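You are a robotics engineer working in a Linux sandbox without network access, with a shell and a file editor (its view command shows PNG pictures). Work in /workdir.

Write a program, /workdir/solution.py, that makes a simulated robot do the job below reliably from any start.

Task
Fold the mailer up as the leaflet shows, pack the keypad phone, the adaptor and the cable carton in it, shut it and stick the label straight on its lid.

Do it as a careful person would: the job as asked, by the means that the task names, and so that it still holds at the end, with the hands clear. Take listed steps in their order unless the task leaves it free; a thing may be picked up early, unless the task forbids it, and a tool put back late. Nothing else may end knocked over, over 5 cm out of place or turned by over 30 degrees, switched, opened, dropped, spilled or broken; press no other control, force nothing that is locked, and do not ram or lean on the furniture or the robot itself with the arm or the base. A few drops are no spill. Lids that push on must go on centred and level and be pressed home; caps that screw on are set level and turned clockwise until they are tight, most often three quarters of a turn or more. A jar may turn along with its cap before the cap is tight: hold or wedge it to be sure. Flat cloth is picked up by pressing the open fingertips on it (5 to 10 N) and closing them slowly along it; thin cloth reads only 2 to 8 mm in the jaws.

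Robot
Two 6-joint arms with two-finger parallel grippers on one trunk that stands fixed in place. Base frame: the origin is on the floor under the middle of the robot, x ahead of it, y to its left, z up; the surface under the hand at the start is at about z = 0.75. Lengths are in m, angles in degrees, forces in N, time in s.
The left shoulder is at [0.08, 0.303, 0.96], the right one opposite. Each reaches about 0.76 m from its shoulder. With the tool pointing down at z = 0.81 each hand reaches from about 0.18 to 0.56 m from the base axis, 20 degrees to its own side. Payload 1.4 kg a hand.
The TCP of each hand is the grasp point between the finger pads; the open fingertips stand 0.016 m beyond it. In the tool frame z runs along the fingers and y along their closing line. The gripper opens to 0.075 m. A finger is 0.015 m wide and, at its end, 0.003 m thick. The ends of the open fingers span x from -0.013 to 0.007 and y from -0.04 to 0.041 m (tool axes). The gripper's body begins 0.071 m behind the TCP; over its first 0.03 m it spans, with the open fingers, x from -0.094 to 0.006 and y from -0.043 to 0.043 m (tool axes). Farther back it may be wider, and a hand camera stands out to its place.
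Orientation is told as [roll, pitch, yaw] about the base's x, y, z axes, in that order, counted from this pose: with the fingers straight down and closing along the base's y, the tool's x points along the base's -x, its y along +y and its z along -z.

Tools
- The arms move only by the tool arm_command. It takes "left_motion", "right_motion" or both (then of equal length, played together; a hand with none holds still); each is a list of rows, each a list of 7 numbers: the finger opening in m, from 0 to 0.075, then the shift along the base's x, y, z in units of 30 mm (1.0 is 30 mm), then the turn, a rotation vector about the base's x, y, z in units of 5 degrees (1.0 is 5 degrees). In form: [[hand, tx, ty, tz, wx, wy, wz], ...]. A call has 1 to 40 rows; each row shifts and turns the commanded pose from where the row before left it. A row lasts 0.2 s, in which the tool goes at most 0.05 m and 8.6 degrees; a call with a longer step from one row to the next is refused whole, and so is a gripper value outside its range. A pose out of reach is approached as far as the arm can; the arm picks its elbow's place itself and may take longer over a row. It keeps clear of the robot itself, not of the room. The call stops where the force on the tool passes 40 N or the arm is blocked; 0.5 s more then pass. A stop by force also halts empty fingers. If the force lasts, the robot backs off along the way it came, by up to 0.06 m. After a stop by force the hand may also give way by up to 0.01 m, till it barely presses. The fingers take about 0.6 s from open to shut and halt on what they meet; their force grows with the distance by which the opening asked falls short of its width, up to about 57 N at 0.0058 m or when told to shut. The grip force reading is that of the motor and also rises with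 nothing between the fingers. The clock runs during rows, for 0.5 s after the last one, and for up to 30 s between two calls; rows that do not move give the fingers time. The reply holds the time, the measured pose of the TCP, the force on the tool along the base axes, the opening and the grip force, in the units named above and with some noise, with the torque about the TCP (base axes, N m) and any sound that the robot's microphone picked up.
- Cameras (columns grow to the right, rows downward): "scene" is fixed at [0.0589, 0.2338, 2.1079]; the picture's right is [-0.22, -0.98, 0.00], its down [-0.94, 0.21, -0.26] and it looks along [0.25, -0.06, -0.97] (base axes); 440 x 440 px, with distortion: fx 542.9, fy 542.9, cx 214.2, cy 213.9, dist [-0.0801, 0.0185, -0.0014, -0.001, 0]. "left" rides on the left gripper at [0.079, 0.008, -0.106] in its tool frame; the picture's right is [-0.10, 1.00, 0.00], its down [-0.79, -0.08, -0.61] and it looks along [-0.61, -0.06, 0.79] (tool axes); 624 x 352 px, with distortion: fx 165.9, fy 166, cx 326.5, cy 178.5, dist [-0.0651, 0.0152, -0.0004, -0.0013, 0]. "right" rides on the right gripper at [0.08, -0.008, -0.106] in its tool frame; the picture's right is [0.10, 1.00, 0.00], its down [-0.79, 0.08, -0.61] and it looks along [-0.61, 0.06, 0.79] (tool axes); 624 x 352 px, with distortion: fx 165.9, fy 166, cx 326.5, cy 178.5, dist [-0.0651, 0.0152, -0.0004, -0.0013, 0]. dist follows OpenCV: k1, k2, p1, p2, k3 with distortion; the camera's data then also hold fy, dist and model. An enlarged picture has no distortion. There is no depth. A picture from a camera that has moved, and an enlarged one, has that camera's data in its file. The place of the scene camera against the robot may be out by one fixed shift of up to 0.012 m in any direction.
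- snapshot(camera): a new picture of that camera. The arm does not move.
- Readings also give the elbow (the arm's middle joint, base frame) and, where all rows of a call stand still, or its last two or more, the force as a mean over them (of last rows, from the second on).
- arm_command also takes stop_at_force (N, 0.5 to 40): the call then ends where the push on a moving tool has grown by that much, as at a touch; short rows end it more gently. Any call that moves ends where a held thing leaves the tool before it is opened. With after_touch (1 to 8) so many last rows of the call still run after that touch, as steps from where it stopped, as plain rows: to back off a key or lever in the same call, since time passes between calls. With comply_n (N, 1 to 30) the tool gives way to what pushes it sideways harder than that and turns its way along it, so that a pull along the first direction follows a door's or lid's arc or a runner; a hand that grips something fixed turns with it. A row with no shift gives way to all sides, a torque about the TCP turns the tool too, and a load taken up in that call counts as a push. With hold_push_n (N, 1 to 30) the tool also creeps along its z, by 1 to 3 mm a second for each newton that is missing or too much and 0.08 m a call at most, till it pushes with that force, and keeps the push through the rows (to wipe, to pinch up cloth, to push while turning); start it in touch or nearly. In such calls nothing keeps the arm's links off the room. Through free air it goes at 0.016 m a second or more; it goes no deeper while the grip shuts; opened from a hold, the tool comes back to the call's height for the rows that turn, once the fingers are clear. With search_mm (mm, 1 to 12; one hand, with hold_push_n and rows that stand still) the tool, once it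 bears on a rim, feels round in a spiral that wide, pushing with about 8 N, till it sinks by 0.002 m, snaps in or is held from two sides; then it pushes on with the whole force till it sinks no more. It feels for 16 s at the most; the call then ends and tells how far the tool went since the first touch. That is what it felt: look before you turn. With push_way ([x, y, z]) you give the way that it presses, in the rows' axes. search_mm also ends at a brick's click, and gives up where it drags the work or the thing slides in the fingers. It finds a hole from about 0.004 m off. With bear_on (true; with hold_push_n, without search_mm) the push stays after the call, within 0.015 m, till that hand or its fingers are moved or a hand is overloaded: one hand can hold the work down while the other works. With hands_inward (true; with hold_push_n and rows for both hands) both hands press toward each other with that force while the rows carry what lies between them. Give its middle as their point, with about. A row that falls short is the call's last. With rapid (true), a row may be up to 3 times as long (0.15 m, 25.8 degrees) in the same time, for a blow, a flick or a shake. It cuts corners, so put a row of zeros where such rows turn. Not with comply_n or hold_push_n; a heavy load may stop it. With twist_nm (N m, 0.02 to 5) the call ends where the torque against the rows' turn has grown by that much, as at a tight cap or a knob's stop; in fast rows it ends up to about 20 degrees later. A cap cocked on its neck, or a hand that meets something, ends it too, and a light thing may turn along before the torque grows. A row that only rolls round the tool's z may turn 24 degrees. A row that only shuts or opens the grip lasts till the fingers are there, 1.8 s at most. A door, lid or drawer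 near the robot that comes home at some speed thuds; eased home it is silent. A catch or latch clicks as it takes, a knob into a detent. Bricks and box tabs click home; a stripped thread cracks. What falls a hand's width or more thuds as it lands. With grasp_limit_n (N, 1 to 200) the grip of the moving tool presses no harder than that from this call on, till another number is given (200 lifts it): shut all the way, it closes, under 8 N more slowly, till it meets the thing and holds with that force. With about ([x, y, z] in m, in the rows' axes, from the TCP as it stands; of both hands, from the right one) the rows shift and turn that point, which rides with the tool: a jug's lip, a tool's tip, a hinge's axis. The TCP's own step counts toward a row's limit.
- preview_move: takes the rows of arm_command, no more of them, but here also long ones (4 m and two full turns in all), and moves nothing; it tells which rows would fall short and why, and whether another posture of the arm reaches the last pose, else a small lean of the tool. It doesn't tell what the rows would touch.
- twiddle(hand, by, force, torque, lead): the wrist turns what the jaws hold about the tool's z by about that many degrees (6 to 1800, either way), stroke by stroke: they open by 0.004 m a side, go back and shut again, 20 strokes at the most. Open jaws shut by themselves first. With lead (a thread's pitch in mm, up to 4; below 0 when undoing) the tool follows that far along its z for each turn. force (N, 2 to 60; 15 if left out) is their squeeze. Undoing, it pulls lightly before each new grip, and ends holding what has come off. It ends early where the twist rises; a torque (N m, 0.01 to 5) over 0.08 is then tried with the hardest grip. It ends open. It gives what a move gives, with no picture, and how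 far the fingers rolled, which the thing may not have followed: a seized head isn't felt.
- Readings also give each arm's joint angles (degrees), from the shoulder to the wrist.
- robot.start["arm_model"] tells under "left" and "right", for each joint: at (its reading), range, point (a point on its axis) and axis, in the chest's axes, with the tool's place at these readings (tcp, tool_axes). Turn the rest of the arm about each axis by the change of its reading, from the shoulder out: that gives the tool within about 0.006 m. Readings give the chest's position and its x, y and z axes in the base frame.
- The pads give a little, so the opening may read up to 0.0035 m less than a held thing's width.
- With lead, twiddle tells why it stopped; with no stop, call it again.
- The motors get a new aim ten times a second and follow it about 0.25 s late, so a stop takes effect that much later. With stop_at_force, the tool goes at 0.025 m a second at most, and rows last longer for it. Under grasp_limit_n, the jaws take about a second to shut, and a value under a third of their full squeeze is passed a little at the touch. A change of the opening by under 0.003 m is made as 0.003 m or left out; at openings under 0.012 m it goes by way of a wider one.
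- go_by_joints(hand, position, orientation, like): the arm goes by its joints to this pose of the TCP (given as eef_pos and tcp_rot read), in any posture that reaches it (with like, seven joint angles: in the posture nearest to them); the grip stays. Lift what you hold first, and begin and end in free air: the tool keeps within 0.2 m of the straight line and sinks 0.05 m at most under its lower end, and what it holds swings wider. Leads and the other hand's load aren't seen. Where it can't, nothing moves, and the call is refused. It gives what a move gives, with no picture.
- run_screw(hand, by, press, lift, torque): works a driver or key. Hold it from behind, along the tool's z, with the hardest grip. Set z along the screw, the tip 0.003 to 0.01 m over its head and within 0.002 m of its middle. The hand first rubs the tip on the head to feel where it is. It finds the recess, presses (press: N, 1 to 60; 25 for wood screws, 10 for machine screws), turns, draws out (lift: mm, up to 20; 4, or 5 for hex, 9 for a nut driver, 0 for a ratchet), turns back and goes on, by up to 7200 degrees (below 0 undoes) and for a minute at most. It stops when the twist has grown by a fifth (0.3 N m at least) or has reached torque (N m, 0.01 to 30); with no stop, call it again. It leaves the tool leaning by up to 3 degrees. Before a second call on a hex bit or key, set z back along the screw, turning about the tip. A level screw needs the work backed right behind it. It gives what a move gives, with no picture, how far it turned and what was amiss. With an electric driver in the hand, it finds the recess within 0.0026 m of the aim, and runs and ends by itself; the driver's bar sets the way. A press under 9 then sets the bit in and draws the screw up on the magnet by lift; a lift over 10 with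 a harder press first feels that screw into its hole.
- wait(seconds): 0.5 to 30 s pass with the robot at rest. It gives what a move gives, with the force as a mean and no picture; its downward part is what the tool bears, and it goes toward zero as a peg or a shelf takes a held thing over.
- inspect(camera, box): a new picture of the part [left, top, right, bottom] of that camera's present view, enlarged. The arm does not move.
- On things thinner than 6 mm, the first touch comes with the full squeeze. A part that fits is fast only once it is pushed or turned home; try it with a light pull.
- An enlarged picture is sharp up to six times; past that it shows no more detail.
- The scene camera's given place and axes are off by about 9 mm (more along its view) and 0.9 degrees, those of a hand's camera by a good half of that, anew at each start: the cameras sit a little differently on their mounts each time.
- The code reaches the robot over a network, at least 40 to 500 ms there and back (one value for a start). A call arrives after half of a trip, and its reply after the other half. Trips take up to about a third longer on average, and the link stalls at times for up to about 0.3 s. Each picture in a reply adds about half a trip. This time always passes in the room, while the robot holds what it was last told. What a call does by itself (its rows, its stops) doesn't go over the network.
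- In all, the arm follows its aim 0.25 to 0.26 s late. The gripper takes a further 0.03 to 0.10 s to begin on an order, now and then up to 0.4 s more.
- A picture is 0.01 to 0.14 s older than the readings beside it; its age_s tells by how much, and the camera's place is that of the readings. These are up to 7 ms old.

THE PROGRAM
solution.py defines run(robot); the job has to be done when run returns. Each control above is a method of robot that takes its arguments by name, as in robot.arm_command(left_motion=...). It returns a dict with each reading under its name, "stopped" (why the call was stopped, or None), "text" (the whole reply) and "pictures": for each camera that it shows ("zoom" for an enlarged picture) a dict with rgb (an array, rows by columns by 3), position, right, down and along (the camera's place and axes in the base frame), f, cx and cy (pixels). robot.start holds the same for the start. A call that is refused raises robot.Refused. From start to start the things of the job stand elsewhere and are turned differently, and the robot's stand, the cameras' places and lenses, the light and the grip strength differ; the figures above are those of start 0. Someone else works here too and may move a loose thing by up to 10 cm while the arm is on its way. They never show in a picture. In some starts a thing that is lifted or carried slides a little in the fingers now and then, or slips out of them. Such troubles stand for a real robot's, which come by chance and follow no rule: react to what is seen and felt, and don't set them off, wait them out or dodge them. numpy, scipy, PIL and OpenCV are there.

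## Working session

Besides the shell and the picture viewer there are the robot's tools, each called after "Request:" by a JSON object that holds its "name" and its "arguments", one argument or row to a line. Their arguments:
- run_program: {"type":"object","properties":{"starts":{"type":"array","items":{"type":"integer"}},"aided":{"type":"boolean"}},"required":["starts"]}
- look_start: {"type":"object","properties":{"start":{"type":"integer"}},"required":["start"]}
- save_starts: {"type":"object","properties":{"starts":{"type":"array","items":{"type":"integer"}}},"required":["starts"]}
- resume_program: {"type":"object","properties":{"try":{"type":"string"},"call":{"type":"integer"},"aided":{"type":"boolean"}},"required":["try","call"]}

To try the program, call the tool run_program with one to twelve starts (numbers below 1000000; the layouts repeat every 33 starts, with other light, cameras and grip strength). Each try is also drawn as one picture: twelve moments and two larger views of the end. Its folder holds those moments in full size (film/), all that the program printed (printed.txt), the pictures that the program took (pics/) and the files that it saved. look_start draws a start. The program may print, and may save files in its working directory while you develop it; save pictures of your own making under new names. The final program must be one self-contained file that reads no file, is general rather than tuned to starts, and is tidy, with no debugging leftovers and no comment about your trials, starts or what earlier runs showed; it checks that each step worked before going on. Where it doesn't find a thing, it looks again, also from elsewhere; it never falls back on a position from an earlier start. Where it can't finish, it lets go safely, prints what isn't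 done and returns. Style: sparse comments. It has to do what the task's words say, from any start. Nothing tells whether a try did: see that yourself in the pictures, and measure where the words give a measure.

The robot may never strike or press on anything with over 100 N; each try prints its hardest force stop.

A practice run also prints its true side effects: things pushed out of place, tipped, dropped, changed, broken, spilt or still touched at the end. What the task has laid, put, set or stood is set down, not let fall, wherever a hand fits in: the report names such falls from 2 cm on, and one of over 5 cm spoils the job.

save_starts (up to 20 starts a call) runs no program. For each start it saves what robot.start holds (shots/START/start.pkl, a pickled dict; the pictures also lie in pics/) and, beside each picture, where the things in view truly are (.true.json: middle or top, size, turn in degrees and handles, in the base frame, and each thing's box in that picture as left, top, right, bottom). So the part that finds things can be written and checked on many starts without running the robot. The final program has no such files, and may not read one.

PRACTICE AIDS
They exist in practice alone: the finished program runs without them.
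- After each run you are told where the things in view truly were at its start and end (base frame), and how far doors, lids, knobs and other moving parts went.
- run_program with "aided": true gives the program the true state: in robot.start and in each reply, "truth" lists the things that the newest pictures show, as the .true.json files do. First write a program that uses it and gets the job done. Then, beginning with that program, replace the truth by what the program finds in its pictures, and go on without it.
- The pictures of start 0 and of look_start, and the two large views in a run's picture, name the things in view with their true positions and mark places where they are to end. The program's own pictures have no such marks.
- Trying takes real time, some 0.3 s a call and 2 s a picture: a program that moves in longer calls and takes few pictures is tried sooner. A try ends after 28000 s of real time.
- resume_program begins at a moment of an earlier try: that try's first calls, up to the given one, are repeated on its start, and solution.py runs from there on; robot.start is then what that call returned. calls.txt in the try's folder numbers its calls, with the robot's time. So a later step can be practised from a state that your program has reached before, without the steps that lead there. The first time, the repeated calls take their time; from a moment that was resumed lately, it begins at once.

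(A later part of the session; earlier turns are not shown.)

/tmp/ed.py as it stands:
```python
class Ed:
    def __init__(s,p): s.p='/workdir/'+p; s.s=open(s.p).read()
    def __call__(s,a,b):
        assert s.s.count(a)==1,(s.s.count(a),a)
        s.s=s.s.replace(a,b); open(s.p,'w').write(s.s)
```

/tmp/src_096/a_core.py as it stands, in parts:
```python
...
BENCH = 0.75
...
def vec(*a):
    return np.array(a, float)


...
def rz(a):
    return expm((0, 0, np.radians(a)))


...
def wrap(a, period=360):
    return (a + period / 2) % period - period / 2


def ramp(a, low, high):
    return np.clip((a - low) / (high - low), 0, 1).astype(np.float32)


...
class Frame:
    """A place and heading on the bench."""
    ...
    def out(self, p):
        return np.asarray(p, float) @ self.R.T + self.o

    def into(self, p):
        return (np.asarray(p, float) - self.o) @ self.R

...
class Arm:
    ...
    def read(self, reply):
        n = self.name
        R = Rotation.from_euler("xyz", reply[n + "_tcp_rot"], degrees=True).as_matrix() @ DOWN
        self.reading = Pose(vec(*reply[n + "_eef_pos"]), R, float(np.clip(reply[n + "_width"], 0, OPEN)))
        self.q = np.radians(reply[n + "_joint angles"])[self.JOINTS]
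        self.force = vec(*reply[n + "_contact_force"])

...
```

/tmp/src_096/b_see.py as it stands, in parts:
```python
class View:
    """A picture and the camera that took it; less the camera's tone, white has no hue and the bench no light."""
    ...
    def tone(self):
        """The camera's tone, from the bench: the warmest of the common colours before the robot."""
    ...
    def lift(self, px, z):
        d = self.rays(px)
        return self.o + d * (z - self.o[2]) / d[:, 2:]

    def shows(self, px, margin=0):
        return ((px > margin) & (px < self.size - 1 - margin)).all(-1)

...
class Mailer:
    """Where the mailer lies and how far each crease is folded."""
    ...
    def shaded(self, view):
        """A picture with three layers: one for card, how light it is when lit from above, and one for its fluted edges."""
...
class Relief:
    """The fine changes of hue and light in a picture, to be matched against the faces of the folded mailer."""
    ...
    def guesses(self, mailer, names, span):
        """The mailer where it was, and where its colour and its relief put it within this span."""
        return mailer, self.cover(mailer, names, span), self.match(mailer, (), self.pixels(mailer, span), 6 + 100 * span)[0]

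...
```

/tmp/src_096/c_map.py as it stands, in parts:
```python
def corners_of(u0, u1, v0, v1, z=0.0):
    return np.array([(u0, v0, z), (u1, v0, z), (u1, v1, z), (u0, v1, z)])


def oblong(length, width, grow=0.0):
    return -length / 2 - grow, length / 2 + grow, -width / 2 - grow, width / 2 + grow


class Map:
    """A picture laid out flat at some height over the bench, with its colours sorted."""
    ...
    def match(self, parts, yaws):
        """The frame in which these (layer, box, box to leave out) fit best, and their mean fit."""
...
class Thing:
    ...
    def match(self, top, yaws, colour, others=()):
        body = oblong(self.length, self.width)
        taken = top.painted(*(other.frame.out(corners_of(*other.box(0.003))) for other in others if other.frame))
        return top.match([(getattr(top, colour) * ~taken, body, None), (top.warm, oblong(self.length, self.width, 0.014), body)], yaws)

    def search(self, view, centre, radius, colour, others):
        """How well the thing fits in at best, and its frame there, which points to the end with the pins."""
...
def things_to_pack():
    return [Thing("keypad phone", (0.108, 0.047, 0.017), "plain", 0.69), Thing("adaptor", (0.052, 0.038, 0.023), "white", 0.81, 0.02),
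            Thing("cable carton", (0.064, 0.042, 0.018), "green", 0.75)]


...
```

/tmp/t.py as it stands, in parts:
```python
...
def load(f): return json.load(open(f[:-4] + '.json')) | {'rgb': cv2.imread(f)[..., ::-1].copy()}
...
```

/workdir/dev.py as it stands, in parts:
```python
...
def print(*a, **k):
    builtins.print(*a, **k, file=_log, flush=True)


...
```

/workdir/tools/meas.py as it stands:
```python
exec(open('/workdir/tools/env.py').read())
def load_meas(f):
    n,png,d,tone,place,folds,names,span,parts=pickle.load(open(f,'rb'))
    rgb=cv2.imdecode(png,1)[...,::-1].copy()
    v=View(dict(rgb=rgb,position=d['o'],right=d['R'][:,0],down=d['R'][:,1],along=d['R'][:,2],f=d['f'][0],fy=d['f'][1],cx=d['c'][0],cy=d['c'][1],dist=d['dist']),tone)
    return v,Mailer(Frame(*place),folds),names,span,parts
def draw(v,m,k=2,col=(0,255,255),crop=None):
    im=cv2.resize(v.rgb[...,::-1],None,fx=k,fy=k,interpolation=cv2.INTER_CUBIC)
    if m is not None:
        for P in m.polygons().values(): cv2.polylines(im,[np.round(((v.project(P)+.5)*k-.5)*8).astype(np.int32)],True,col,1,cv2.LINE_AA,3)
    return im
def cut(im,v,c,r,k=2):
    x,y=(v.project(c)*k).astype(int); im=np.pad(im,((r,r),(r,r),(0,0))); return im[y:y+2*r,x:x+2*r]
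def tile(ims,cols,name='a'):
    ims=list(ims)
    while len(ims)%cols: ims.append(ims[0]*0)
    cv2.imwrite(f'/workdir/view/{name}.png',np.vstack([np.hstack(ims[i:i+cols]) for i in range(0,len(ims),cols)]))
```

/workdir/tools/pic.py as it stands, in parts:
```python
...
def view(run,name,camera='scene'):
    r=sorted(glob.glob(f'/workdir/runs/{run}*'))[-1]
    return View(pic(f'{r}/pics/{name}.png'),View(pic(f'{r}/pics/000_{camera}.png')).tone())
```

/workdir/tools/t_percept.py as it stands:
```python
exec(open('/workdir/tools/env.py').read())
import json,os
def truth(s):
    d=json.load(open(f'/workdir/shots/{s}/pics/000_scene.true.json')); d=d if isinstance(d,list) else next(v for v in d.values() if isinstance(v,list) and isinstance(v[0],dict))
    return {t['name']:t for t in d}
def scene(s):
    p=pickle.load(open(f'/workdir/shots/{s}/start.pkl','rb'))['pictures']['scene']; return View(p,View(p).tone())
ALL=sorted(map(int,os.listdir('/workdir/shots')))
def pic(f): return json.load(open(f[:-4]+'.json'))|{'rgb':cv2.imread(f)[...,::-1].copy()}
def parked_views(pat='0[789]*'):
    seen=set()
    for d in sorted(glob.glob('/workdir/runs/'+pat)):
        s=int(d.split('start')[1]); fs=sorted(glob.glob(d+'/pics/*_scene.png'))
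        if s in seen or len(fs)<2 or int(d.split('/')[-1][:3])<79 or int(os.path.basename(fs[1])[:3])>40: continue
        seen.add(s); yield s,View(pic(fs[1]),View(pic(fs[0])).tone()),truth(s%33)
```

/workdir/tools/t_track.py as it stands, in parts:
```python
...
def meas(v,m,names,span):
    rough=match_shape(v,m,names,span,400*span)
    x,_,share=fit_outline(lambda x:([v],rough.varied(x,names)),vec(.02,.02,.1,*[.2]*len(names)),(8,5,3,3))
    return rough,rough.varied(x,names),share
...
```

View /workdir/view/a.png

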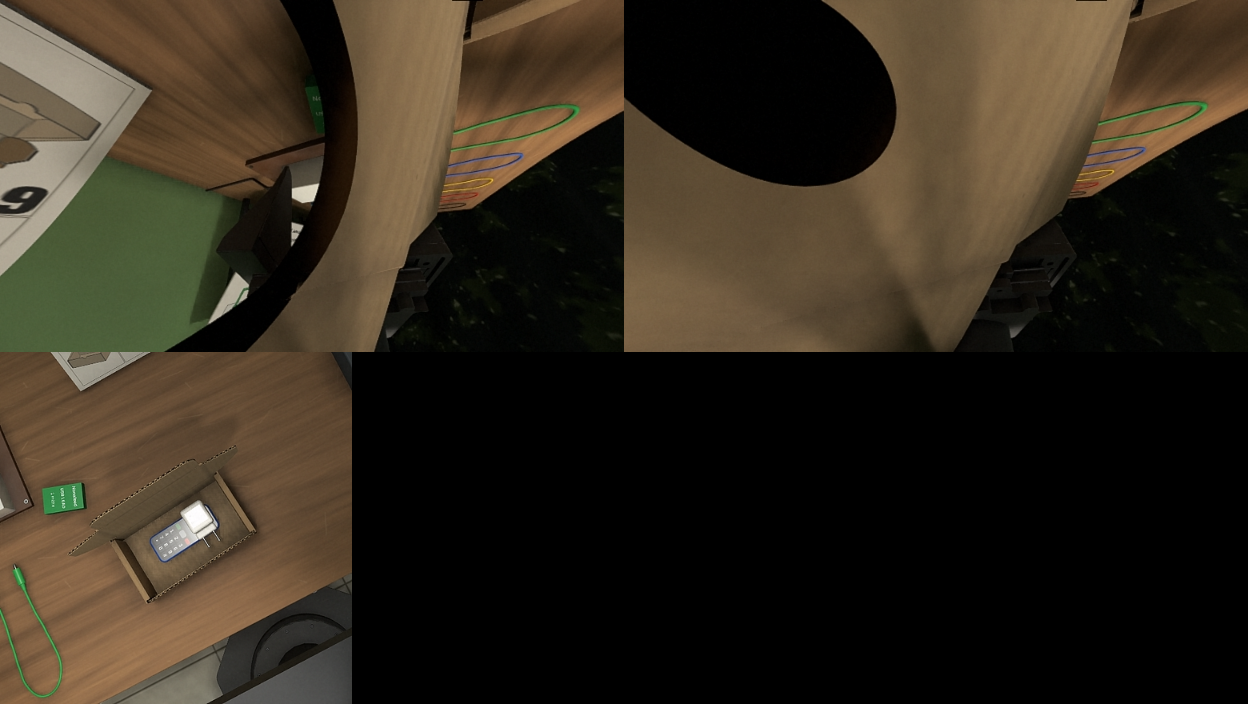

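```bash
cd /workdir && awk '/#### place_blank/{f=1} f' runs/096_start123/log.txt | sed -E 's/ (lbe|lfe|liw|low|lwt|rbe|rfe|riw|row|rwt|llwg|rlwg)=-?[0-9]+//g' | cut -c1-150 | awk '/tilt_back/{f=1} f' | head -100; grep -E '\.plan' runs/096_start123/log.txt
```

```text
139 tilt_back+10 L[168 133 116] F[3 1 -2] w50 m[5 -6 6] -1 t5 fw=49
140 tilt_back+11 L[168 79 44] F[2 1 -1] w44 m[6 -8 6] -1 t4 bw=29 fw=49
141 tilt_back+13 R[-62 -55 53] F[-2 -1 -3] w70 m[6 -8 1] -1 bw=28 fw=49
142 tilt_back+15 R[-77 -57 137] F[1 0 -1] w70 m[6 -8 1] -1 bw=28 fw=49
143 hold+2 R[-31 -62 116] F[-2 -1 1] w0 m[6 -8 1] -1 bw=28 fw=49
144 hold+3 R[-32 -61 6] F[-1 -1 12] w0 m[6 -8 1] -1 bw=28 fw=49
145 hold+5 R[-34 -62 4] F[-1 -2 16] w0 m[6 -8 1] -1 bw=28 fw=49
146 tilt_back+17 L[159 69 63] F[2 1 0] w44 m[7 -9 1] -2 bw=36 fw=49
147 follow+5 L[129 66 92] F[3 0 -3] w44 m[8 -9 2] -2 bw=50 fw=49 l=2
148 follow+5 L[95 65 116] F[3 0 -3] w44 m[8 -9 2] -3 bw=64 fw=49 l=4
149 follow+5 L[62 69 125] F[3 0 -2] w44 m[8 -9 2] -2 bw=78 fw=49 l=5
150 follow+5 L[27 70 126] F[3 1 0] w44 m[8 -9 1] -2 bw=93 fw=49 l=5
151 follow+5 L[-8 68 121] F[3 1 1] w44 m[7 -8 1] -2 bw=110 fw=49 l=4 tf=-2
152 tilt_back+20 L[131 138 94] F[-4 -2 1] w44 m[7 -8 1] -2 bw=48 fw=49
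153 let_go+3 R[-30 -60 117] F[-1 0 -1] w0 m[7 -8 1] -2 fw=49
   .measure 0.43 (0.370 0.085 8) err [ 6 -5  1] -1 t0 {'back': 47.8, 'lid': 0.0} [48.3, 0.9, 48.7]
   track [370.  85.] 7.5 {'back': 48} True
154 seen m[6 -5 1] -1 fw=49
155 raise_bac+3 L[156 156 77] F[-3 -1 1] w0 m[6 -5 1] -1 bw=48 fw=49
156 hold+2 R[ 0 -175 115] F[-1 -1 -1] w0 m[6 -5 1] -1
157 hold+3 R[ 1 -180 5] F[-3 2 18] w0 m[6 -5 1] -1
158 hold+5 R[ 0 -182 2] F[-4 2 27] w0 m[6 -6 1] -1
159 raise_bac+5 L[135 76 97] F[2 1 -2] w0 m[6 -6 10] -1 t4 bw=58
160 follow+5 L[89 74 117] F[2 1 -2] w0 m[2 -7 13] 1 t5 bw=72
161 follow+5 L[52 61 127] F[3 1 0] w0 m[-3 -6 14] 2 t6 bw=89 l=2
162 follow+5 L[12 45 114] F[4 0 -2] w0 m[-23 -7 2] 9 bw=96 l=3
163 follow+5 L[-14 31 90] F[2 0 1] w0 m[-28 -8 2] 10 bw=112 l=3
164 follow+5 L[-23 31 58] F[3 1 2] w0 m[-43 -11 1] 15 bw=115
165 follow+5 L[-21 33 43] F[1 1 4] w0 m[-50 -13 1] 17 bw=111
166 follow+5 L[-30 42 23] F[2 0 1] w0 m[-63 -16 1] 22 bw=99
167 follow+5 L[-31 42 24] F[0 1 -1] w0 m[-68 -18 2] 23 bw=95
168 raise_bac+12 L[83 68 117] F[-2 -1 1] w0 m[-70 -19 2] 24
169 let_go+3 L[83 158 138] F[-3 -3 0] w0 m[-70 -19 2] 24
170 let_go+3 R[ 1 -177 124] F[-1 0 -2] w0 m[-70 -19 2] 24
   ~park l[1 0 0] r[ 0  1 -1]
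   .measure 0.02 (0.336 0.090 -0) err [-33 -33   2] 32 t0 {'back': 78.6, 'lid': 0.0} [95.2, 1.0, 48.7]
   .measure 0.33 (0.296 0.061 33) err [ 3 -7  2] -1 t0 {'back': 56.6, 'lid': 0.0} [95.2, 1.0, 48.7]
   track [296.  61.] 32.7 {'back': 57} True
173 seen m[3 -7 2] -1
   .see_front False 48.7
174 take_fron+10 R[-77 -40 116] F[-2 0 1] w75 m[3 -7 2] -1 bw=56 fw=48
175 follow+5 R[-76 -39 67] F[1 1 2] w75 m[3 -7 2] -1 bw=56 fw=48
176 take_fron+13 R[-65 -39 34] F[-2 0 1] w30 m[13 -6 2] 0 bw=54 fw=48
177 take_fron+14 R[-52 -37 42] F[0 1 1] w3 g32 m[17 -4 2] 0 t1 bw=52 fw=71
178 stand_fro+1 R[-50 -39 40] F[-2 1 16] w3 g32 m[15 -4 2] 0 bw=52 fw=81
179 carry+5 R[15 -30 48] F[-3 0 2] w3 g32 m[88 -27 4] -23 t3 bw=52 fw=79
180 follow+5 R[15 -31 47] F[0 -1 2] w3 g33 m[89 -26 4] -23 t3 bw=52 fw=80
181 follow+5 R[16 -32 45] F[0 0 2] w3 g33 m[89 -26 3] -23 t1 bw=52 fw=81
182 follow+5 R[15 -31 43] F[1 1 2] w3 g32 m[89 -26 2] -23 bw=52 fw=82
183 follow+5 R[15 -32 42] F[-1 0 2] w3 g32 m[88 -27 2] -23 bw=52 fw=82
184 carry+8 R[13 -32 40] F[-2 -1 18] w3 g32 m[88 -27 1] -23 bw=52 fw=82
   .measure 0.41 (0.377 0.091 10) err [ 7 -6  1] -0 t0 {'back': 50.0, 'lid': 0.0} [51.6, -0.0, 82.2]
   track [377.  91.] 10.3 {'back': 50} True
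185 seen m[7 -6 1] -0 bw=52 fw=82
   .carry True
186 release+2 R[-59 -37 43] F[0 0 1] w3 g32 m[8 -5 2] -0 bw=52 fw=82
187 release+3 R[-57 -36 44] F[0 -1 0] w26 m[25 -3 5] 1 t4 bw=50 fw=50
188 let_go+3 R[-67 -90 136] F[0 -1 -2] w26 m[25 -3 1] 1 bw=50 fw=49
   ~park r[-1  3  0]
   .measure 0.34 (0.395 0.096 11) err [ 6 -6  1] -0 t0 {'back': 49.4, 'lid': 0.0} [50.1, -0.1, 49.0]
   track [395.  96.] 11.2 {'back': 49} True
190 seen m[6 -6 1] -0 
191 raise_bac+3 L[155 157 81] F[0 0 2] w0 m[6 -6 1] -0 bw=50
192 hold+2 R[-1 -177 117] F[-5 0 0] w0 m[6 -6 1] -0
193 hold+3 R[-1 -182 5] F[-2 2 15] w0 m[6 -6 1] -0
194 hold+5 R[-2 -184 2] F[-2 4 24] w0 m[6 -6 1] -0
195 raise_bac+5 L[134 74 98] F[-1 0 0] w0 m[6 -6 7] -0 t3 bw=62
196 follow+5 L[90 72 117] F[0 1 -1] w0 m[-1 -6 11] 2 t4 bw=72
197 follow+5 L[51 61 126] F[3 2 0] w0 m[-8 -6 10] 4 t4 bw=86 l=2
198 follow+5 L[10 45 112] F[2 0 1] w0 m[-31 -8 1] 11 bw=93 l=2
199 follow+5 L[-14 29 90] F[2 1 -1] w0 m[-37 -8 1] 13 bw=107 l=2
200 follow+5 L[-23 33 57] F[0 1 2] w0 m[-48 -11 1] 17 bw=110
201 follow+5 L[-26 36 38] F[0 0 1] w0 m[-61 -15 2] 21 bw=99
202 follow+5 L[-42 51 17] F[0 1 2] w0 m[-74 -19 2] 25 bw=94 l=2
203 follow+5 L[-19 37 28] F[1 -1 0] w0 m[-82 -23 2] 28 bw=80 l=2
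204 raise_bac+12 L[84 68 116] F[-2 -1 1] w0 m[-86 -25 2] 29
205 let_go+3 L[82 159 139] F[-1 -1 -1] w0 m[-86 -25 2] 29
206 let_go+3 R[ 0 -175 125] F[-2 0 -1] w0 m[-86 -25 2] 29
   ~park l[-3  0  2] r[ 1 -1  0]
   .measure 0.02 (0.392 0.087 11) err [-82 -17   2] 29 t0 {'back': 83.4, 'lid': 0.0} [80.5, 1.0, 49.0]
   .measure 0.32 (0.308 0.059 41) err [ 3 -7  2] -1 t0 {'back': 56.6, 'lid': 0.0} [80.5, 1.0, 49.0]
   track [308.  59.] 40.7 {'back': 57} True
209 seen m[3 -7 2] -1
   .see_front False 49.0
210 take_fron+10 R[-79 -40 119] F[-3 0 0] w75 m[3 -7 2] -1 bw=56 fw=48
211 follow+5 R[-81 -39 68] F[0 0 1] w75 m[3 -7 2] -1 bw=56 fw=48
212 take_fron+13 R[-69 -39 33] F[-2 1 0] w30 m[7 -6 2] 0 bw=56 fw=45
213 take_fron+14 R[-57 -39 41] F[-1 0 1] w3 g40 m[18 -6 3] 0 t1 bw=52 fw=60
214 stand_fro+1 R[-50 -40 40] F[-2 0 16] w3 g40 m[14 -6 2] 0 bw=52 fw=81
215 carry+5 R[9 -25 49] F[-2 -1 1] w3 g41 m[82 -30 6] -31 t3 bw=52 fw=79
216 follow+5 R[8 -24 47] F[-1 0 1] w3 g41 m[82 -30 5] -31 t3 bw=52 fw=79
217 follow+5 R[7 -26 44] F[1 -1 1] w3 g40 m[80 -30 3] -31 t1 bw=52 fw=81
218 follow+5 R[4 -25 42] F[0 1 2] w3 g41 m[77 -31 2] -31 bw=52 fw=82
219 follow+5 R[4 -25 43] F[2 0 2] w3 g40 m[77 -31 2] -31 bw=52 fw=82
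220 carry+8 R[2 -28 40] F[-3 0 19] w3 g41 m[77 -31 1] -31 bw=52 fw=82
   .measure 0.40 (0.379 0.090 11) err [ 7 -5  1] -1 t0 {'back': 51.2, 'lid': 0.0} [51.9, 0.1, 82.2]
   track [379.  90.] 10.6 {'back': 51} True
221 seen m[7 -5 1] -1 bw=52 fw=82
   .carry True
222 release+2 R[-58 -38 43] F[1 1 0] w3 g41 m[7 -5 2] -1 bw=52 fw=82
   .plan 68.6 (0.375 0.090 10) (0.400 0.110 10) (0.400 0.110 10) (0.385 0.140 0) (0.400 0.020 5) (0.370 0.060 5) [] edge 0.273
```

```bash
cd /workdir && python - <<'P'
import glob,re
for d in sorted(glob.glob('runs/09[456]_*')):
    L=open(d+'/log.txt').read().split('\n'); out=[]; on=False
    for i,l in enumerate(L):
        if 'raise_bac+3' in l: on=True; seq=[]; hold=''
        if on:
            m=re.search(r'm\[(-?\d+) (-?\d+) (-?\d+)\] (-?\d+)(?: t(\d+))?',l); b=re.search(r'bw=(\d+)',l)
            if 'hold+5' in l: hold=re.search(r'R\[.*?\] F\[.*?\]',l)[0]; u0=int(m[1]); y0=int(m[4])
            if m and ('follow' in l or 'raise_bac+5' in l) and hold: seq.append('%d/%d/%s'%(int(m[1])-u0,int(m[4])-y0,m[5] or 0)+(':'+b[1] if b else ''))
            if 'let_go' in l: out.append(hold+' '+' '.join(seq[i] for i in (0,2,3,5,-1) if i<len(seq))); on=False
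    if out: print(d[5:],out[0])
P
```

```text
094_start10 R[-2 -179 1] F[0 0 25] 0/0/5:55 0/0/7:92 0/0/0:116 0/0/0:137 0/0/0:143
094_start13 R[-3 -177 2] F[0 -2 26] 0/0/4:59 0/0/5:95 0/0/0:113 0/0/0:137 0/0/0:144
094_start2 R[-3 -178 0] F[1 0 22] 0/0/3:60 0/0/4:95 0/0/0:113 0/0/0:137 0/0/0:144
094_start22 R[-2 -177 1] F[0 -1 24] 0/0/4:59 0/0/5:94 0/0/0:114 0/0/0:137 0/0/0:144
094_start26 R[ 0 -177 2] F[1 -1 26] 0/0/4:57 0/0/7:93 0/0/0:113 0/0/0:137 0/0/0:143
094_start3 R[-2 -176 -1] F[0 -1 23] 0/0/3:61 0/0/5:94 0/0/0 0/0/0:137 0/0/0:144
094_start4 R[-2 -175 2] F[-2 -1 25] 0/0/2:52 0/0/3:95 0/0/0:113 0/0/0:137 0/0/0:145
094_start5 R[-5 -178 -1] F[2 -1 23] 0/0/4:60 0/0/6:95 0/0/0:114 0/0/0:137 0/0/0:145
094_start6 R[-2 -174 1] F[2 -2 25] 0/0/3:63 0/0/4:95 0/0/0 0/0/0:137 0/0/0:144
094_start7 R[-4 -176 -3] F[2 0 23] 0/0/4:57 -1/0/6:95 0/0/0:113 0/0/0:138 0/0/0:144
094_start8 R[-3 -178 2] F[-1 -1 23] 0/0/3:59 0/0/5:95 0/0/0:113 0/0/0:138 0/0/0:144
095_start115 R[-3 -178 -2] F[1 -1 24] 0/0/4:58 0/0/6:94 0/0/0:112 0/0/0:137 0/0/0:143
095_start117 R[-3 -176 -1] F[2 0 22] 0/0/4:54 0/0/3:97 0/0/0:112 0/0/0:137 0/0/0:143
095_start122 R[-2 -176 -4] F[1 -1 23] 0/0/3:63 0/0/5:95 0/0/0:112 0/0/0:137 0/0/0:144
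095_start123 R[-2 -183 1] F[-4 3 26] 1/0/4:59 -21/6/6:80 -50/16/0:85 -44/13/0:129 -61/19/0:115
095_start124 R[-1 -176 0] F[0 -1 24] 0/0/4:55 0/0/6:95 0/0/0:116 -1/0/0:137 -1/0/0:144
095_start126 R[-5 -177 0] F[1 2 22] 0/0/4:58 0/0/5:95 0/0/0:112 0/0/0:137 -27/5/0:119
095_start128 R[-3 -176 -2] F[1 0 23] 0/0/5:58 0/0/6:96 0/0/0:112 0/0/0:137 0/0/0:144
095_start129 R[-2 -177 2] F[1 -2 26] 0/0/4:56 -1/0/6:94 -1/0/0:113 -1/0/0:138 -1/0/0:143
095_start130 R[-1 -176 1] F[0 -1 26] 0/0/3:62 0/0/6:96 0/0/0:111 0/0/0:137 0/0/0:143
095_start17 R[-1 -176 2] F[-2 -1 25] 0/0/4:58 0/0/5:94 0/0/0:114 0/0/0:138 0/0/0:144
095_start2 R[-2 -177 0] F[0 0 24] 0/0/4:56 0/0/5:94 0/0/0:113 0/0/0:137 -3/1/0:134
095_start4 R[ 1 -176 3] F[-1 0 24] 0/0/4:57 0/0/5:94 0/0/0:109 0/0/0:137 0/0/0:143
096_start123 R[ 0 -182 2] F[-4 2 27] 0/0/4:58 -9/3/6:89 -29/10/0:96 -49/16/0:115 -74/24/0:95
096_start138 R[-1 -177 2] F[0 -2 23] 0/0/4:55 0/0/7 0/0/0:116 0/0/0:137 0/0/0:143
096_start141 R[-2 -179 2] F[0 -3 28] 0/0/4:61 0/0/5:94 0/0/0:113 0/0/0:137 0/0/0:144
096_start143 R[-3 -177 0] F[0 -1 23] 0/0/4:58 0/0/6:94 0/0/0:112 0/0/0:138 0/0/0:144
096_start145 R[-2 -178 1] F[0 -2 26] 0/0/4:58 0/0/5:95 -1/0/0:113 -1/0/0:138 -1/0/0:144
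096_start146 R[-2 -179 1] F[-1 -2 26] 0/0/3:60 0/0/6:95 0/0/0:112 0/0/0:138 0/0/0:144
096_start151 R[ 0 -177 1] F[2 -1 22] 0/0/2:61 0/0/3:94 0/0/0:112 0/0/0:137 -71/20/0:89
096_start152 R[ 0 -177 2] F[-2 -1 24] 0/0/3:57 0/0/6:95 0/0/0:112 0/0/0:137 0/0/0:143
096_start153 R[-1 -177 1] F[0 -1 24] 0/0/4:58 -1/0/5:94 -1/0/0:113 -1/0/0:137 -18/3/0:124
096_start160 R[-3 -176 0] F[1 0 25] 0/0/4:61 0/0/6:94 0/0/0:112 0/0/0:138 0/0/0:144
096_start4 R[-1 -175 2] F[1 -2 25] 0/0/2:63 0/0/3:94 0/0/0:112 0/0/0:138 0/0/0:145
```

```bash
cd /workdir && for r in 096_start151 095_start126 096_start153 096_start160; do echo $r; awk '/raise_bac\+3/{f=1} f' runs/$r/log.txt | sed -E 's/ (lbe|lfe|liw|low|lwt|rbe|rfe|riw|row|rwt|llwg|rlwg)=-?[0-9]+//g' | cut -c1-150 | sed -n '10,17p' ; grep '\.plan' runs/$r/log.txt; done
```

```text
096_start151
241 follow+5 L[-12 27 67] F[0 1 3] w0 m[5 1 2] 1 bw=137 fw=48 l=8
242 follow+5 L[-5 24 54] F[4 1 6] w0 m[5 1 1] 1 bw=140 fw=48 l=9
  [243] STOP stopped in row 2 (left hand): the arm was blocked (hand on something outside); the commanded pose is now the measured one [0.0, 1.3, 0.9]
244 recover+7 R[-2 -175 0] F[-1 0 25] w0 m[-66 -10 2] 21 bw=89
244 follow+5 L[5 26 47] F[0 0 0] w0 m[-66 -10 2] 21 bw=89
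245 raise_bac+12 L[69 80 108] F[-2 0 1] w0 m[-66 -10 2] 21 bw=74
246 let_go+3 L[69 170 128] F[-1 -1 0] w0 m[-66 -10 2] 21 
247 let_go+3 R[ 0 -177 119] F[2 -1 -1] w0 m[-66 -10 2] 21 
   .plan 8.4 (0.375 0.000 15) (0.405 0.020 10) (0.405 0.020 10) (0.405 0.070 5) (0.405 0.070 5) (0.405 0.070 5) ['keypad phone', 'cable carton'] edge 0.223
095_start126
174 follow+5 L[-11 27 66] F[0 2 3] w0 m[2 2 2] 0 bw=137 fw=47 l=8
175 follow+5 L[-4 22 53] F[3 1 7] w0 m[2 2 1] 0 bw=140 fw=47 l=10
  [176] STOP stopped in row 2 (left hand): the arm was blocked (hand on something outside); the commanded pose is now the measured one [0.5, -0.3, 0.6
177 recover+7 R[-6 -176 -1] F[2 0 25] w0 m[-25 4 2] 5 bw=119
177 follow+5 L[9 22 49] F[0 -1 0] w0 m[-25 4 2] 5 bw=119
178 raise_bac+10 L[70 81 109] F[-1 0 1] w0 m[-26 4 2] 5 bw=73
179 let_go+3 L[65 172 126] F[2 0 -1] w0 m[-26 4 2] 5 
180 let_go+3 R[ 1 -177 119] F[0 0 -2] w0 m[-26 4 2] 5 
   .plan 17.2 (0.370 -0.030 10) (0.400 0.020 5) (0.420 -0.030 10) (0.410 0.100 0) (0.400 0.060 5) (0.400 0.060 5) ['cable carton'] edge 0.183
096_start153
222 follow+5 L[-11 29 67] F[0 1 2] w0 m[-1 2 2] 0 bw=137 fw=49 l=7
223 follow+5 L[-3 26 53] F[2 1 5] w0 m[-1 2 1] 0 bw=140 fw=49 l=8
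  [224] STOP stopped in row 2 (left hand): the arm was blocked (hand on something outside); the commanded pose is now the measured one [0.4, 0.1, 1.2]
225 recover+7 R[-2 -175 0] F[1 -1 26] w0 m[-18 3 2] 3 bw=124
225 follow+5 L[13 24 48] F[1 -1 0] w0 m[-18 3 2] 3 bw=124
226 raise_bac+12 L[72 78 111] F[-2 0 1] w0 m[-21 4 2] 4 bw=75
227 let_go+3 L[72 168 132] F[-3 0 2] w0 m[-21 4 2] 4
228 let_go+3 R[-1 -175 117] F[-1 -1 -2] w0 m[-21 4 2] 4
   .plan 11.7 (0.390 -0.010 0) (0.405 0.030 10) (0.405 0.030 10) (0.405 0.110 5) (0.400 0.060 5) (0.400 0.060 5) ['keypad phone', 'adaptor'] edge 0.233
096_start160
175 follow+5 L[-15 30 66] F[0 0 4] w0 m[5 -1 2] -0 bw=138 fw=49 l=9
176 follow+5 L[-3 24 53] F[4 0 6] w0 m[5 -1 2] -0 bw=140 fw=49 l=8
177 follow+5 L[-3 29 43] F[6 1 11] w0 m[5 -1 1] -0 bw=144 fw=49 l=7
178 raise_bac+12 L[83 71 120] F[-3 -1 1] w0 m[5 -1 2] -0 bw=83 l=2
179 let_go+3 L[83 162 141] F[-2 -2 1] w0 m[5 -1 2] 1
180 let_go+3 R[-2 -174 124] F[-1 -1 -1] w0 m[5 -1 2] 1
   ~park l[-2  0 -1] r[3 3 2]
   .measure 0.29 (0.402 0.064 2) err [ 6 -2  2] 1 t0 {'back': 78.0, 'lid': 0.0} [82.8, 1.6, 48.7]
   .plan 5.0 (0.400 0.070 5) (0.400 0.050 0) (0.400 0.050 0) (0.400 0.050 0) (0.400 0.050 0) (0.390 0.070 5) ['keypad phone'] edge 0.328
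```

```bash
cd /workdir && cat tools/env.py; cat tools/t_pack.py; grep -n "def search\|things" tools/*.py | head -20; ls /tmp/*.py 2>/dev/null | head -30
```

```text
import sys,pickle,time,glob; sys.path.insert(0,'/workdir/tools')
exec(''.join(open(f).read() for f in sorted(glob.glob('/workdir/src/*.py'))))
np.set_printoptions(precision=3,suppress=True,linewidth=200)
START=pickle.load(open('/workdir/shots/22/start.pkl','rb'))
exec(open('/workdir/tools/t_percept.py').read())
cv2.setNumThreads(1)
class R:
    def __init__(s,n): s.start=pickle.load(open(f'/workdir/shots/{n}/start.pkl','rb'))
def move(self,step=0,turn=0,rest=0,options=None,resumes=2,**paths):
    for h,p in paths.items():
        a=self.arm[h]
        for x in (p if isinstance(p,(list,tuple)) else [p]):
            for s in (.5,1): a.q,_=a.inverse(a.aim.towards(x,s),a.q)
            a.aim=x; a.reading=a.corrected(x,a.q,-1)
    return True
Rig.move=move; Rig.previews=lambda *a:True; Rig.follow=lambda s,h,p,*a,**k:s.move(**{h:p})
Eyes.__init__=lambda *a:None; Eyes.look=lambda *a:None; Thing.in_place=lambda *a:True
Packer.holds=lambda *a:True; Packer.locate=lambda *a:None; Job.track=lambda *a,**k:True
def travel(self,*t,cloud=None): return self.rig.move(left=list(t))
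Packer.travel=travel
LOG=[]
for nm in ('draw','shift'):
    def w(self,t,*a,f=getattr(Packer,nm),nm=nm):
        p=t.frame.place; r=f(self,t,*a); LOG.append('%s:%s(%.2f %.2f>%.2f %.2f)'%(nm,t.name[:3],*p[:2],*t.frame.place[:2])) if nm=='draw' or r else 0; return r
    setattr(Packer,nm,w)
seen=set(); only=list(map(int,sys.argv[2:]))
for k,(s,v,T) in enumerate(parked_views()):
    if s%33 in seen: continue
    seen.add(s%33)
    if (only and s%33 not in only) or (not only and len(seen)%2!=int(sys.argv[1])): continue
    j=Worker(R(s%33)); F=lambda n:Frame(*T[n]['centre'][:2],wrap(T[n]['yaw']+90))
    if not all(n in T for n in ('mailer','label',*(t.name for t in j.things))): print(s,'unseen'); continue
    j.mailer=Mailer(F('mailer')); j.label=F('label'); j.park(*HANDS)
    for t in j.things:
        sc,t.frame=t.search(v,F(t.name).o,.06,t.colour,[])
    j.room=Room(v,j.mailer,j.things,j.label); LOG.clear(); t0=time.time()
    try:
        j.make_room(); LOG.append('|')
        j.mailer=Mailer(Frame(*j.plan['flat']))
        j.arrange([]); LOG.append('|')
        j.mailer=Mailer(Frame(*j.plan['pack']),{'front':89,'back':89}|{f'{h} {n}':a for h in HANDS for n,a in (('outer',90),('top',81),('inner',99),('front ear',90),('back ear',90))})
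        for t in list(j.things): j.pack(t)
    except Trouble as e: LOG.append('TROUBLE %s'%e)
    print(s%33,j.plan['pack'],*LOG,'%.0fs'%(time.time()-t0),flush=True)
tools/layouts.py:5:        for t in json.load(open(f'/workdir/shots/{i}/pics/000_{k}.true.json'))['things']: d[t['name']]=t
tools/opt.py:20:def gaps(pose,mailer,things=True,arm=None):
tools/opt.py:27:    if things:
tools/t_pack.py:28:    if not all(n in T for n in ('mailer','label',*(t.name for t in j.things))): print(s,'unseen'); continue
tools/t_pack.py:30:    for t in j.things:
tools/t_pack.py:32:    j.room=Room(v,j.mailer,j.things,j.label); LOG.clear(); t0=time.time()
tools/t_pack.py:38:        for t in list(j.things): j.pack(t)
tools/t_room.py:6:    T=things_to_pack(); out='%.2f %.2f'%(sc,share)
tools/t_things.py:9:if sys.argv[0]=='t_things.py':
tools/t_things.py:14:    for t in things_to_pack():
tools/tips.py:13:        for t in json.load(open(f'/workdir/shots/{i}/pics/000_{k}.true.json'))['things']: d[t['name']]=t
/tmp/a.py
/tmp/an.py
/tmp/b.py
/tmp/e.py
/tmp/e1.py
/tmp/e2.py
/tmp/e3.py
/tmp/e4.py
/tmp/ed.py
/tmp/exp_steps.py
/tmp/g_pack_old.py
/tmp/l1.py
/tmp/l2.py
/tmp/l3.py
/tmp/l4.py
/tmp/new.py
/tmp/p1.py
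/tmp/p2.py
/tmp/t.py
/tmp/t1.py
/tmp/t2.py
/tmp/t3.py
/tmp/t_ears.py
/tmp/t_fr.py
/tmp/t_lb.py
/tmp/t_lid.py
/tmp/t_th.py
/tmp/t_trk.py
/tmp/v123.py
/tmp/v124.py
```

```bash
cd /workdir && cat > /tmp/t_smear.py <<'P'
exec(open('/workdir/tools/t_percept.py').read())
cv2.setNumThreads(1)
seen=set(); res={}
for d in sorted(glob.glob('/workdir/runs/0[89]*'))[::-1]:
    s=int(d.split('start')[1])
    if s in seen or not os.path.exists(d+'/pics/000_scene.png'): continue
    best=None
    for f in sorted(glob.glob(d+'/pics/0[0-4]*_zoom.png')):
        j=json.load(open(f[:-4]+'.json'))
        if j['position'][2]<1.3: continue
        v=View(j|{'rgb':np.zeros((440,440,3),np.uint8)}); c=v.lift([(220,220)],BENCH)[0]
        if np.linalg.norm(c[:2]-(.48,.28))<.06: best=f; break
    if not best: continue
    seen.add(s); v=View(pic(best),View(pic(d+'/pics/000_scene.png')).tone()); T=truth(s%33); out=''
    ths=things_to_pack()
    for t in ths:
        if t.name not in T: continue
        F=Frame(*T[t.name]['centre'][:2],wrap(T[t.name]['yaw']+90))
        r=[]
        for col in (t.colour,'cold'):
            sc,fr=t.search(v,vec(.48,.28,BENCH),.3,col,[]); e=F.into(fr.o); ok=np.linalg.norm(e[:2])<.035
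            o=copy.copy(t); o.frame=F; o.length+=.05; o.width+=.05
            fs,_=t.search(v,vec(.48,.28,BENCH),.3,col,[o])
            r.append((sc if ok else -sc,fs,wrap(fr.yaw-F.yaw,180),wrap(fr.yaw-F.yaw)))
        res.setdefault(t.name,[]).append((s,*r[0],r[1][0],r[1][1]))
for n,r in res.items():
    r=np.array(r); print(n,len(r))
    for k,nm,sg in ((1,'true',1),(2,'false',-1),(5,'coldtrue',1),(6,'coldfalse',-1)): print('  ',nm,'med %.2f'%np.median(r[:,k]),' '.join('%d:%.2f'%(x[0],x[k]) for x in sorted(r,key=lambda x:sg*x[k])[:7]))
    print('   yaw',' '.join('%d:%.0f'%(x[0],x[3]) for x in sorted(r,key=lambda x:-abs(x[3]))[:6]), 'flip',sum(abs(r[:,4])>90))
P
python /tmp/t_smear.py
```

```text
keypad phone 40
   true med 0.89 13:-0.87 132:0.59 143:0.79 0:0.80 160:0.85 127:0.85 152:0.85
   false med 0.58 3:0.74 152:0.74 119:0.73 131:0.73 143:0.60 151:0.59 127:0.59
   coldtrue med 0.91 13:-0.89 132:-0.86 0:0.81 143:0.83 160:0.86 152:0.87 127:0.87
   coldfalse med 0.81 132:0.86 7:0.83 160:0.83 123:0.83 13:0.83 122:0.82 141:0.82
   yaw 141:-4 126:2 117:-2 4:1 160:1 153:1 flip 23
adaptor 40
   true med 0.93 11:-0.92 143:-0.89 132:0.72 129:0.88 160:0.89 127:0.90 123:0.91
   false med 0.62 5:0.74 130:0.72 3:0.72 119:0.71 122:0.69 145:0.69 17:0.69
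   coldtrue med 0.93 11:-0.92 143:-0.89 132:-0.70 160:0.89 127:0.91 123:0.91 141:0.91
   coldfalse med 0.74 160:0.76 127:0.76 14:0.76 129:0.76 6:0.76 146:0.75 2:0.75
   yaw 132:89 13:5 160:-4 143:4 123:-4 11:4 flip 1
cable carton 40
   true med 0.91 13:-0.91 11:-0.88 143:-0.72 2:0.53 132:0.62 152:0.87 151:0.88
   false med 0.63 143:0.65 151:0.65 141:0.65 128:0.65 2:0.64 127:0.64 6:0.64
   coldtrue med 0.91 152:-0.93 117:-0.93 13:-0.92 2:-0.92 6:-0.92 128:-0.92 11:-0.91
   coldfalse med 0.91 152:0.93 117:0.93 13:0.92 2:0.92 6:0.92 128:0.92 119:0.92
   yaw 151:-6 2:3 5:-3 101:-3 153:2 152:2 flip 16
```

```bash
cd /workdir && python - <<'P'
exec(open('/workdir/tools/ed.py').read())
r=Ed('src/c_map.py')
r("""        self.cell, self.seen = cell, view.shows(px)
""","""        self.cell, self.seen = cell, view.shows(px)
        self.slant = (centre[:2] - view.o[:2]) / (view.o[2] - BENCH)
""")
r("""    def match(self, parts, yaws):
        \"\"\"The frame in which these (layer, box, box to leave out) fit best, and their mean fit.\"\"\"
        n = int(max(np.hypot(*corners_of(*box)[:, :2].T).max() for _, box, _ in parts) / self.cell) + 1
        grid, best = self.cell * np.moveaxis(np.mgrid[-n:n + 1, -n:n + 1], 0, 2), (-1.0,)
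        for yaw in yaws:
            u, v = np.moveaxis(grid @ rz(yaw)[:2, :2], 2, 0)

            def inside(u0, u1, v0, v1):
                return ramp(np.min([u - u0, u1 - u, v - v0, v1 - v], 0), -self.cell / 2, self.cell / 2)
""","""    def match(self, parts, yaws, height=0.0):
        \"\"\"The frame in which these (layer, box, box to leave out) of this height fit best, and their mean fit.\"\"\"
        smear = np.outer((-0.5, 0, 0.5), height * self.slant)
        n = int((max(np.hypot(*corners_of(*box)[:, :2].T).max() for _, box, _ in parts) + smear.max()) / self.cell) + 1
        grid, best = self.cell * np.moveaxis(np.mgrid[-n:n + 1, -n:n + 1], 0, 2) + smear[:, None, None], (-1.0,)
        for yaw in yaws:
            u, v = np.moveaxis(grid @ rz(yaw)[:2, :2], 3, 0)

            def inside(u0, u1, v0, v1):
                return ramp(np.min([u - u0, u1 - u, v - v0, v1 - v], 0).max(0), -self.cell / 2, self.cell / 2)
""")
r("""(top.warm, oblong(self.length, self.width, 0.014), body)], yaws)""","""(top.warm, oblong(self.length, self.width, 0.012), body)], yaws, self.height)""")
r("""        top, u, v = Map(view, rough.o, 0.09, 0.0015, self.height / 2), self.length / 2 + 0.008, self.width / 2 + 0.008
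        score, frame = self.match(top, rough.yaw + np.arange(-12, 13, 2), colour, others)
        both = [Frame(*frame.o[:2], frame.yaw + turn) for turn in (0, 180)]
""","""        top = Map(view, rough.o, 0.1, 0.0015, self.height / 2)
        score, frame = self.match(top, rough.yaw + np.arange(-12, 13, 2), colour, others)
        u, v = (vec(self.length, self.width) + self.height * abs(top.slant @ frame.R[:2, :2])) / 2 + 0.005
        both = [Frame(*frame.o[:2], frame.yaw + turn) for turn in (0, 180)]
""")
P
python /tmp/t_smear.py
```

```text
keypad phone 40
   true med 0.94 13:-0.91 0:0.85 127:0.89 160:0.89 132:0.90 4:0.90 145:0.90
   false med 0.57 119:0.72 131:0.71 143:0.58 127:0.58 11:0.58 160:0.57 141:0.57
   coldtrue med 0.95 13:-0.92 0:0.86 127:0.91 4:0.91 160:0.91 145:0.91 132:0.92
   coldfalse med 0.79 132:0.81 152:0.81 7:0.80 115:0.80 119:0.80 122:0.80 145:0.80
   yaw 146:-2 141:-2 4:1 160:1 153:1 152:-1 flip 24
adaptor 40
   true med 0.92 11:-0.93 13:-0.91 129:0.88 146:0.88 132:0.88 143:0.88 12:0.89
   false med 0.60 0:0.81 17:0.80 122:0.79 1:0.79 153:0.78 109:0.77 7:0.74
   coldtrue med 0.92 11:-0.93 13:-0.91 146:-0.91 10:-0.88 132:0.89 12:0.90 143:0.90
   coldfalse med 0.86 146:0.91 15:0.90 129:0.90 151:0.90 1:0.89 128:0.89 132:0.89
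   yaw 132:11 4:-6 141:-6 15:6 14:5 109:-5 flip 0
cable carton 40
   true med 0.96 11:-0.97 13:-0.97 2:0.51 119:0.90 101:0.94 115:0.95 109:0.95
   false med 0.61 143:0.63 132:0.63 152:0.62 151:0.62 160:0.62 115:0.62 10:0.62
   coldtrue med 0.97 11:-0.98 13:-0.97 101:-0.88 2:-0.86 115:0.95 119:0.95 152:0.95
   coldfalse med 0.86 145:0.89 119:0.89 152:0.88 101:0.88 11:0.88 117:0.88 132:0.88
   yaw 2:17 153:2 146:-2 145:2 132:-2 130:2 flip 18
```

```bash
cd /workdir && sed -i 's/oblong(self.length, self.width, 0.012), body)/oblong(self.length, self.width, 0.014), body)/' src/c_map.py && python /tmp/t_smear.py | grep -v coldtrue; grep -E "search cable" runs/095_start2/log.txt | head -8; cat > /tmp/v.py <<'P'
import cv2,glob,numpy as np,json
P
```

```text
keypad phone 40
   true med 0.94 13:-0.91 0:0.85 127:0.89 160:0.89 4:0.90 132:0.90 145:0.91
   false med 0.57 119:0.72 131:0.71 143:0.59 127:0.58 26:0.58 132:0.58 11:0.58
   coldfalse med 0.79 132:0.81 152:0.81 7:0.80 115:0.80 119:0.80 122:0.80 145:0.80
   yaw 146:-2 141:-2 4:1 160:1 153:1 152:-1 flip 24
adaptor 40
   true med 0.92 11:-0.93 13:-0.91 129:0.88 143:0.89 146:0.89 132:0.89 12:0.89
   false med 0.62 122:0.83 17:0.81 0:0.81 1:0.79 153:0.79 109:0.79 101:0.77
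   coldfalse med 0.89 146:0.93 15:0.92 129:0.92 151:0.91 1:0.91 132:0.91 128:0.91
   yaw 132:11 13:7 4:-6 141:-6 15:6 14:5 flip 0
cable carton 40
   true med 0.96 13:-0.97 11:-0.97 2:0.51 119:0.91 101:0.95 115:0.95 109:0.95
   false med 0.61 132:0.63 143:0.63 152:0.62 151:0.62 115:0.62 160:0.62 10:0.62
   coldfalse med 0.86 145:0.89 119:0.89 101:0.89 152:0.88 11:0.88 132:0.88 117:0.88
   yaw 2:17 153:2 146:-2 145:2 132:-2 130:2 flip 18
   .search cable carton green 0.54 (0.713 0.106 36) [  0 -12   9] -5 t0
   .search cable carton green 0.89 (0.721 0.107 212) [6 9 9] -1 t0
   .search cable carton green 0.91 (0.721 0.106 32) [-5 -8  9] -1 t0
   .search cable carton green 0.93 (0.608 0.113 32) [-7 -8  9] -1 t0
   .search cable carton green 0.82 (0.312 0.294 92) [-2 -2  9] -2 t0
   .search cable carton green 0.83 (0.308 0.292 90) [ 0 -7  9] 0 t0
```

```bash
cd /workdir && cat > /tmp/t_inp.py <<'P'
exec(open('/workdir/tools/t_percept.py').read())
import re
cv2.setNumThreads(1)
out=[]
for d in sorted(glob.glob('/workdir/runs/096*')):
    L=open(d+'/log.txt').read().split('\n'); last={}; ev=[]
    for l in L:
        m=re.match(r'\s+\.search (\w+ \w+|adaptor) (\w+) ([\d.]+) \(([-\d.]+) ([-\d.]+) ([-\d]+)\)',l.replace('adaptor ','adaptor ',1)) or re.match(r'\s+\.search (adaptor) (\w+) ([\d.]+) \(([-\d.]+) ([-\d.]+) ([-\d]+)\)',l)
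        if m: cur=(m[1] if m[1].split()[0]!='adaptor' else 'adaptor',float(m[4]),float(m[5]),float(m[6]))
        if '.in_place' in l: ev.append((cur,'True' in l))
    fs=[f for f in sorted(glob.glob(d+'/pics/*_left.png'))[1:]]
    tone=View(pic(d+'/pics/000_left.png')).tone()
    for (name,x,y,yaw),ok in ev:
        t=[t for t in things_to_pack() if t.name==name][0]; t.frame=Frame(x,y,yaw); best=None
        for f in fs:
            j=json.load(open(f[:-4]+'.json')); p=vec(*j['position'])
            if p[2]<.97 and np.linalg.norm(p[:2]-(x,y))<.17:
                v=View(pic(f),tone); r=[]
                for h in (0,1):
                    top=Map(v,t.frame.o,.11,.003,t.height/2); top.slant=top.slant*h
                    sc,fr=t.match(top,yaw+np.arange(-24,25,6),'cold'); r.append((sc,np.linalg.norm(fr.o-t.frame.o),fr.yaw-yaw))
                if best is None or r[0][0]>best[0][0]: best=r
        if best: out.append('%s%s %.2f/%.2f d%.0f/%.0f a%.0f/%.0f'%(name[:3],'' if ok else '!',best[0][0],best[1][0],best[0][1]*1e3,best[1][1]*1e3,best[0][2],best[1][2]))
print(' | '.join(out))
P
python /tmp/t_inp.py
```

```text
key 0.86/0.93 d13/4 a0/-6 | ada 0.88/0.94 d4/6 a0/6 | cab 0.87/0.96 d7/15 a0/-6 | key 0.87/0.93 d16/15 a0/0 | cab 0.91/0.93 d28/28 a0/0 | key 0.93/0.88 d22/22 a0/0 | ada 0.91/0.89 d9/12 a0/0 | cab! 0.87/0.81 d60/60 a0/0 | cab 0.92/0.92 d17/20 a-6/0 | key 0.85/0.91 d4/16 a0/-6 | key 0.84/0.87 d4/15 a0/0 | key 0.84/0.87 d4/15 a0/0 | key 0.84/0.87 d3/13 a0/0 | ada 0.88/0.94 d21/12 a-6/-6 | cab 0.87/0.95 d19/13 a0/0 | key 0.85/0.90 d9/7 a0/0 | ada 0.90/0.94 d13/7 a0/0 | cab 0.86/0.93 d16/11 a0/6 | key 0.91/0.93 d8/8 a0/0 | key 0.91/0.93 d0/7 a0/0 | ada 0.90/0.90 d8/8 a0/6 | cab 0.94/0.94 d11/13 a0/0 | key 0.89/0.92 d12/9 a0/0 | cab 0.88/0.95 d8/13 a0/6 | ada 0.89/0.93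 d3/9 a0/0 | key 0.84/0.90 d13/9 a0/0 | ada 0.88/0.88 d9/6 a0/-6 | cab 0.87/0.95 d6/6 a-6/-12 | ada 0.86/0.93 d16/30 a0/6 | key! 0.83/0.87 d28/23 a0/6 | key 0.83/0.86 d51/55 a6/6 | ada 0.90/0.94 d11/13 a6/6 | cab 0.84/0.85 d16/39 a0/-6 | key 0.90/0.93 d7/7 a0/0 | ada 0.89/0.93 d3/6 a0/0 | ada 0.89/0.90 d37/25 a0/0 | key 0.90/0.92 d7/7 a-6/0 | ada 0.89/0.90 d22/11 a0/0 | cab! 0.82/0.94 d22/9 a-6/0 | cab! 0.82/0.94 d22/9 a-6/0 | key 0.84/0.89 d11/3 a0/0 | key 0.86/0.92 d7/6 a0/0 | ada 0.87/0.95 d3/9 a-6/0 | cab 0.85/0.91 d6/12 a-6/-6 | key 0.84/0.80 d60/59 a6/12 | ada 0.85/0.91 d40/31 a-6/0 | cab 0.87/0.84 d67/70 a24/24 | key 0.84/0.78 d15/23 a24/24 | ada 0.83/0.84 d18/51 a0/12 | cab 0.83/0.87 d17/16 a24/24 | key 0.79/0.79 d28/34 a-12/-12 | ada 0.91/0.93 d30/30 a-6/-6 | cab 0.83/0.86 d60/51 a0/-6
```

```bash
cd /workdir && cat > /tmp/t_sf.py <<'P'
exec(open('/workdir/tools/meas.py').read())
import re,os
cv2.setNumThreads(1)
rows=[]
for d in sorted(glob.glob('/workdir/runs/09[56]*')):
    L=open(d+'/log.txt').read().split('\n'); n=0
    for i,l in enumerate(L):
        m=re.match(r'(\d+) seen',l)
        if m: n=int(m[1])
        if '.see_folds' in l and '/' in l:
            fs=[f for f in sorted(glob.glob(d+'/meas_*.pkl')) if int(f[-7:-4])<=n]
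            v,m,names,span,parts=load_meas(fs[-1]); rel=Relief(v,.2)
            free=('lid' if m.folds['right outer'] else 'back',)
            m=max((rel.match(g,free) for g in rel.guesses(m,names,span)),key=lambda x:x[1])[0]
            w=rel.seen+rel.card[...,None]*(0.1,0,0)
            for name,a,t in re.findall(r' ([a-z ]+) (-?\d+)/(-?\d+)',l.split('see_folds')[1]):
                A=np.arange(-15,111,5); S=np.array([(Mailer(m.frame,m.folds|{name:x}).shaded(v)*w).sum() for x in A])
                b=m.folds[name]; r=[A[(S-k*abs(A-b)).argmax()] for k in (0,.3,.6,1)]
                rows.append((d[14:],name,b,int(t),r,int(S[abs(A-int(t)).argmin()]-S[4])))
for r in rows:
    if abs(r[4][0]-r[3])>12 or abs(r[4][2]-r[3])>14: print(r[0],r[1],'belief',r[2],'true',r[3],*r[4],'margin',r[5])
for k in ('wing','tuck','back ear','front ear'): print(k,np.percentile([r[5] for r in rows if k in r[1]],(5,25,50,75)))
P
python /tmp/t_sf.py
```

```text
095_start122 tuck belief 65 true 100 15 15 95 65 margin 268
095_start122 right wing belief 95 true 92 105 105 105 105 margin 31
095_start124 left wing belief 92 true 26 110 110 110 110 margin 24
095_start124 tuck belief 65 true 52 25 65 65 65 margin 84
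095_start124 left wing belief 110 true 6 110 110 110 110 margin 0
095_start124 left wing belief 80 true -3 -15 85 80 80 margin 4
095_start128 tuck belief 65 true 88 65 65 65 65 margin 295
095_start128 tuck belief 45 true 88 110 110 110 110 margin -190
095_start128 tuck belief 35 true 88 110 0 0 0 margin 45
095_start2 right wing belief 92 true 88 25 85 85 85 margin 28
095_start4 tuck belief 110 true 71 110 110 110 110 margin 13
095_start4 tuck belief -15 true 56 -15 -15 -15 -15 margin 0
095_start4 tuck belief 35 true 56 45 35 35 35 margin 92
095_start4 right wing belief 80 true 93 80 80 80 80 margin 191
096_start143 left back ear belief 86 true 86 -15 90 90 90 margin 38
096_start143 right wing belief 92 true 91 45 45 45 90 margin 67
096_start143 right wing belief 92 true 97 40 95 95 95 margin 80
096_start143 right wing belief 92 true 99 40 100 100 100 margin 85
wing [ 25.8  80.5 122.  158.5]
tuck [-42.3 153.5 339.  417.5]
back ear [101.25 132.25 176.5  229.  ]
front ear [ 24.65  55.25  92.   102.75]
```

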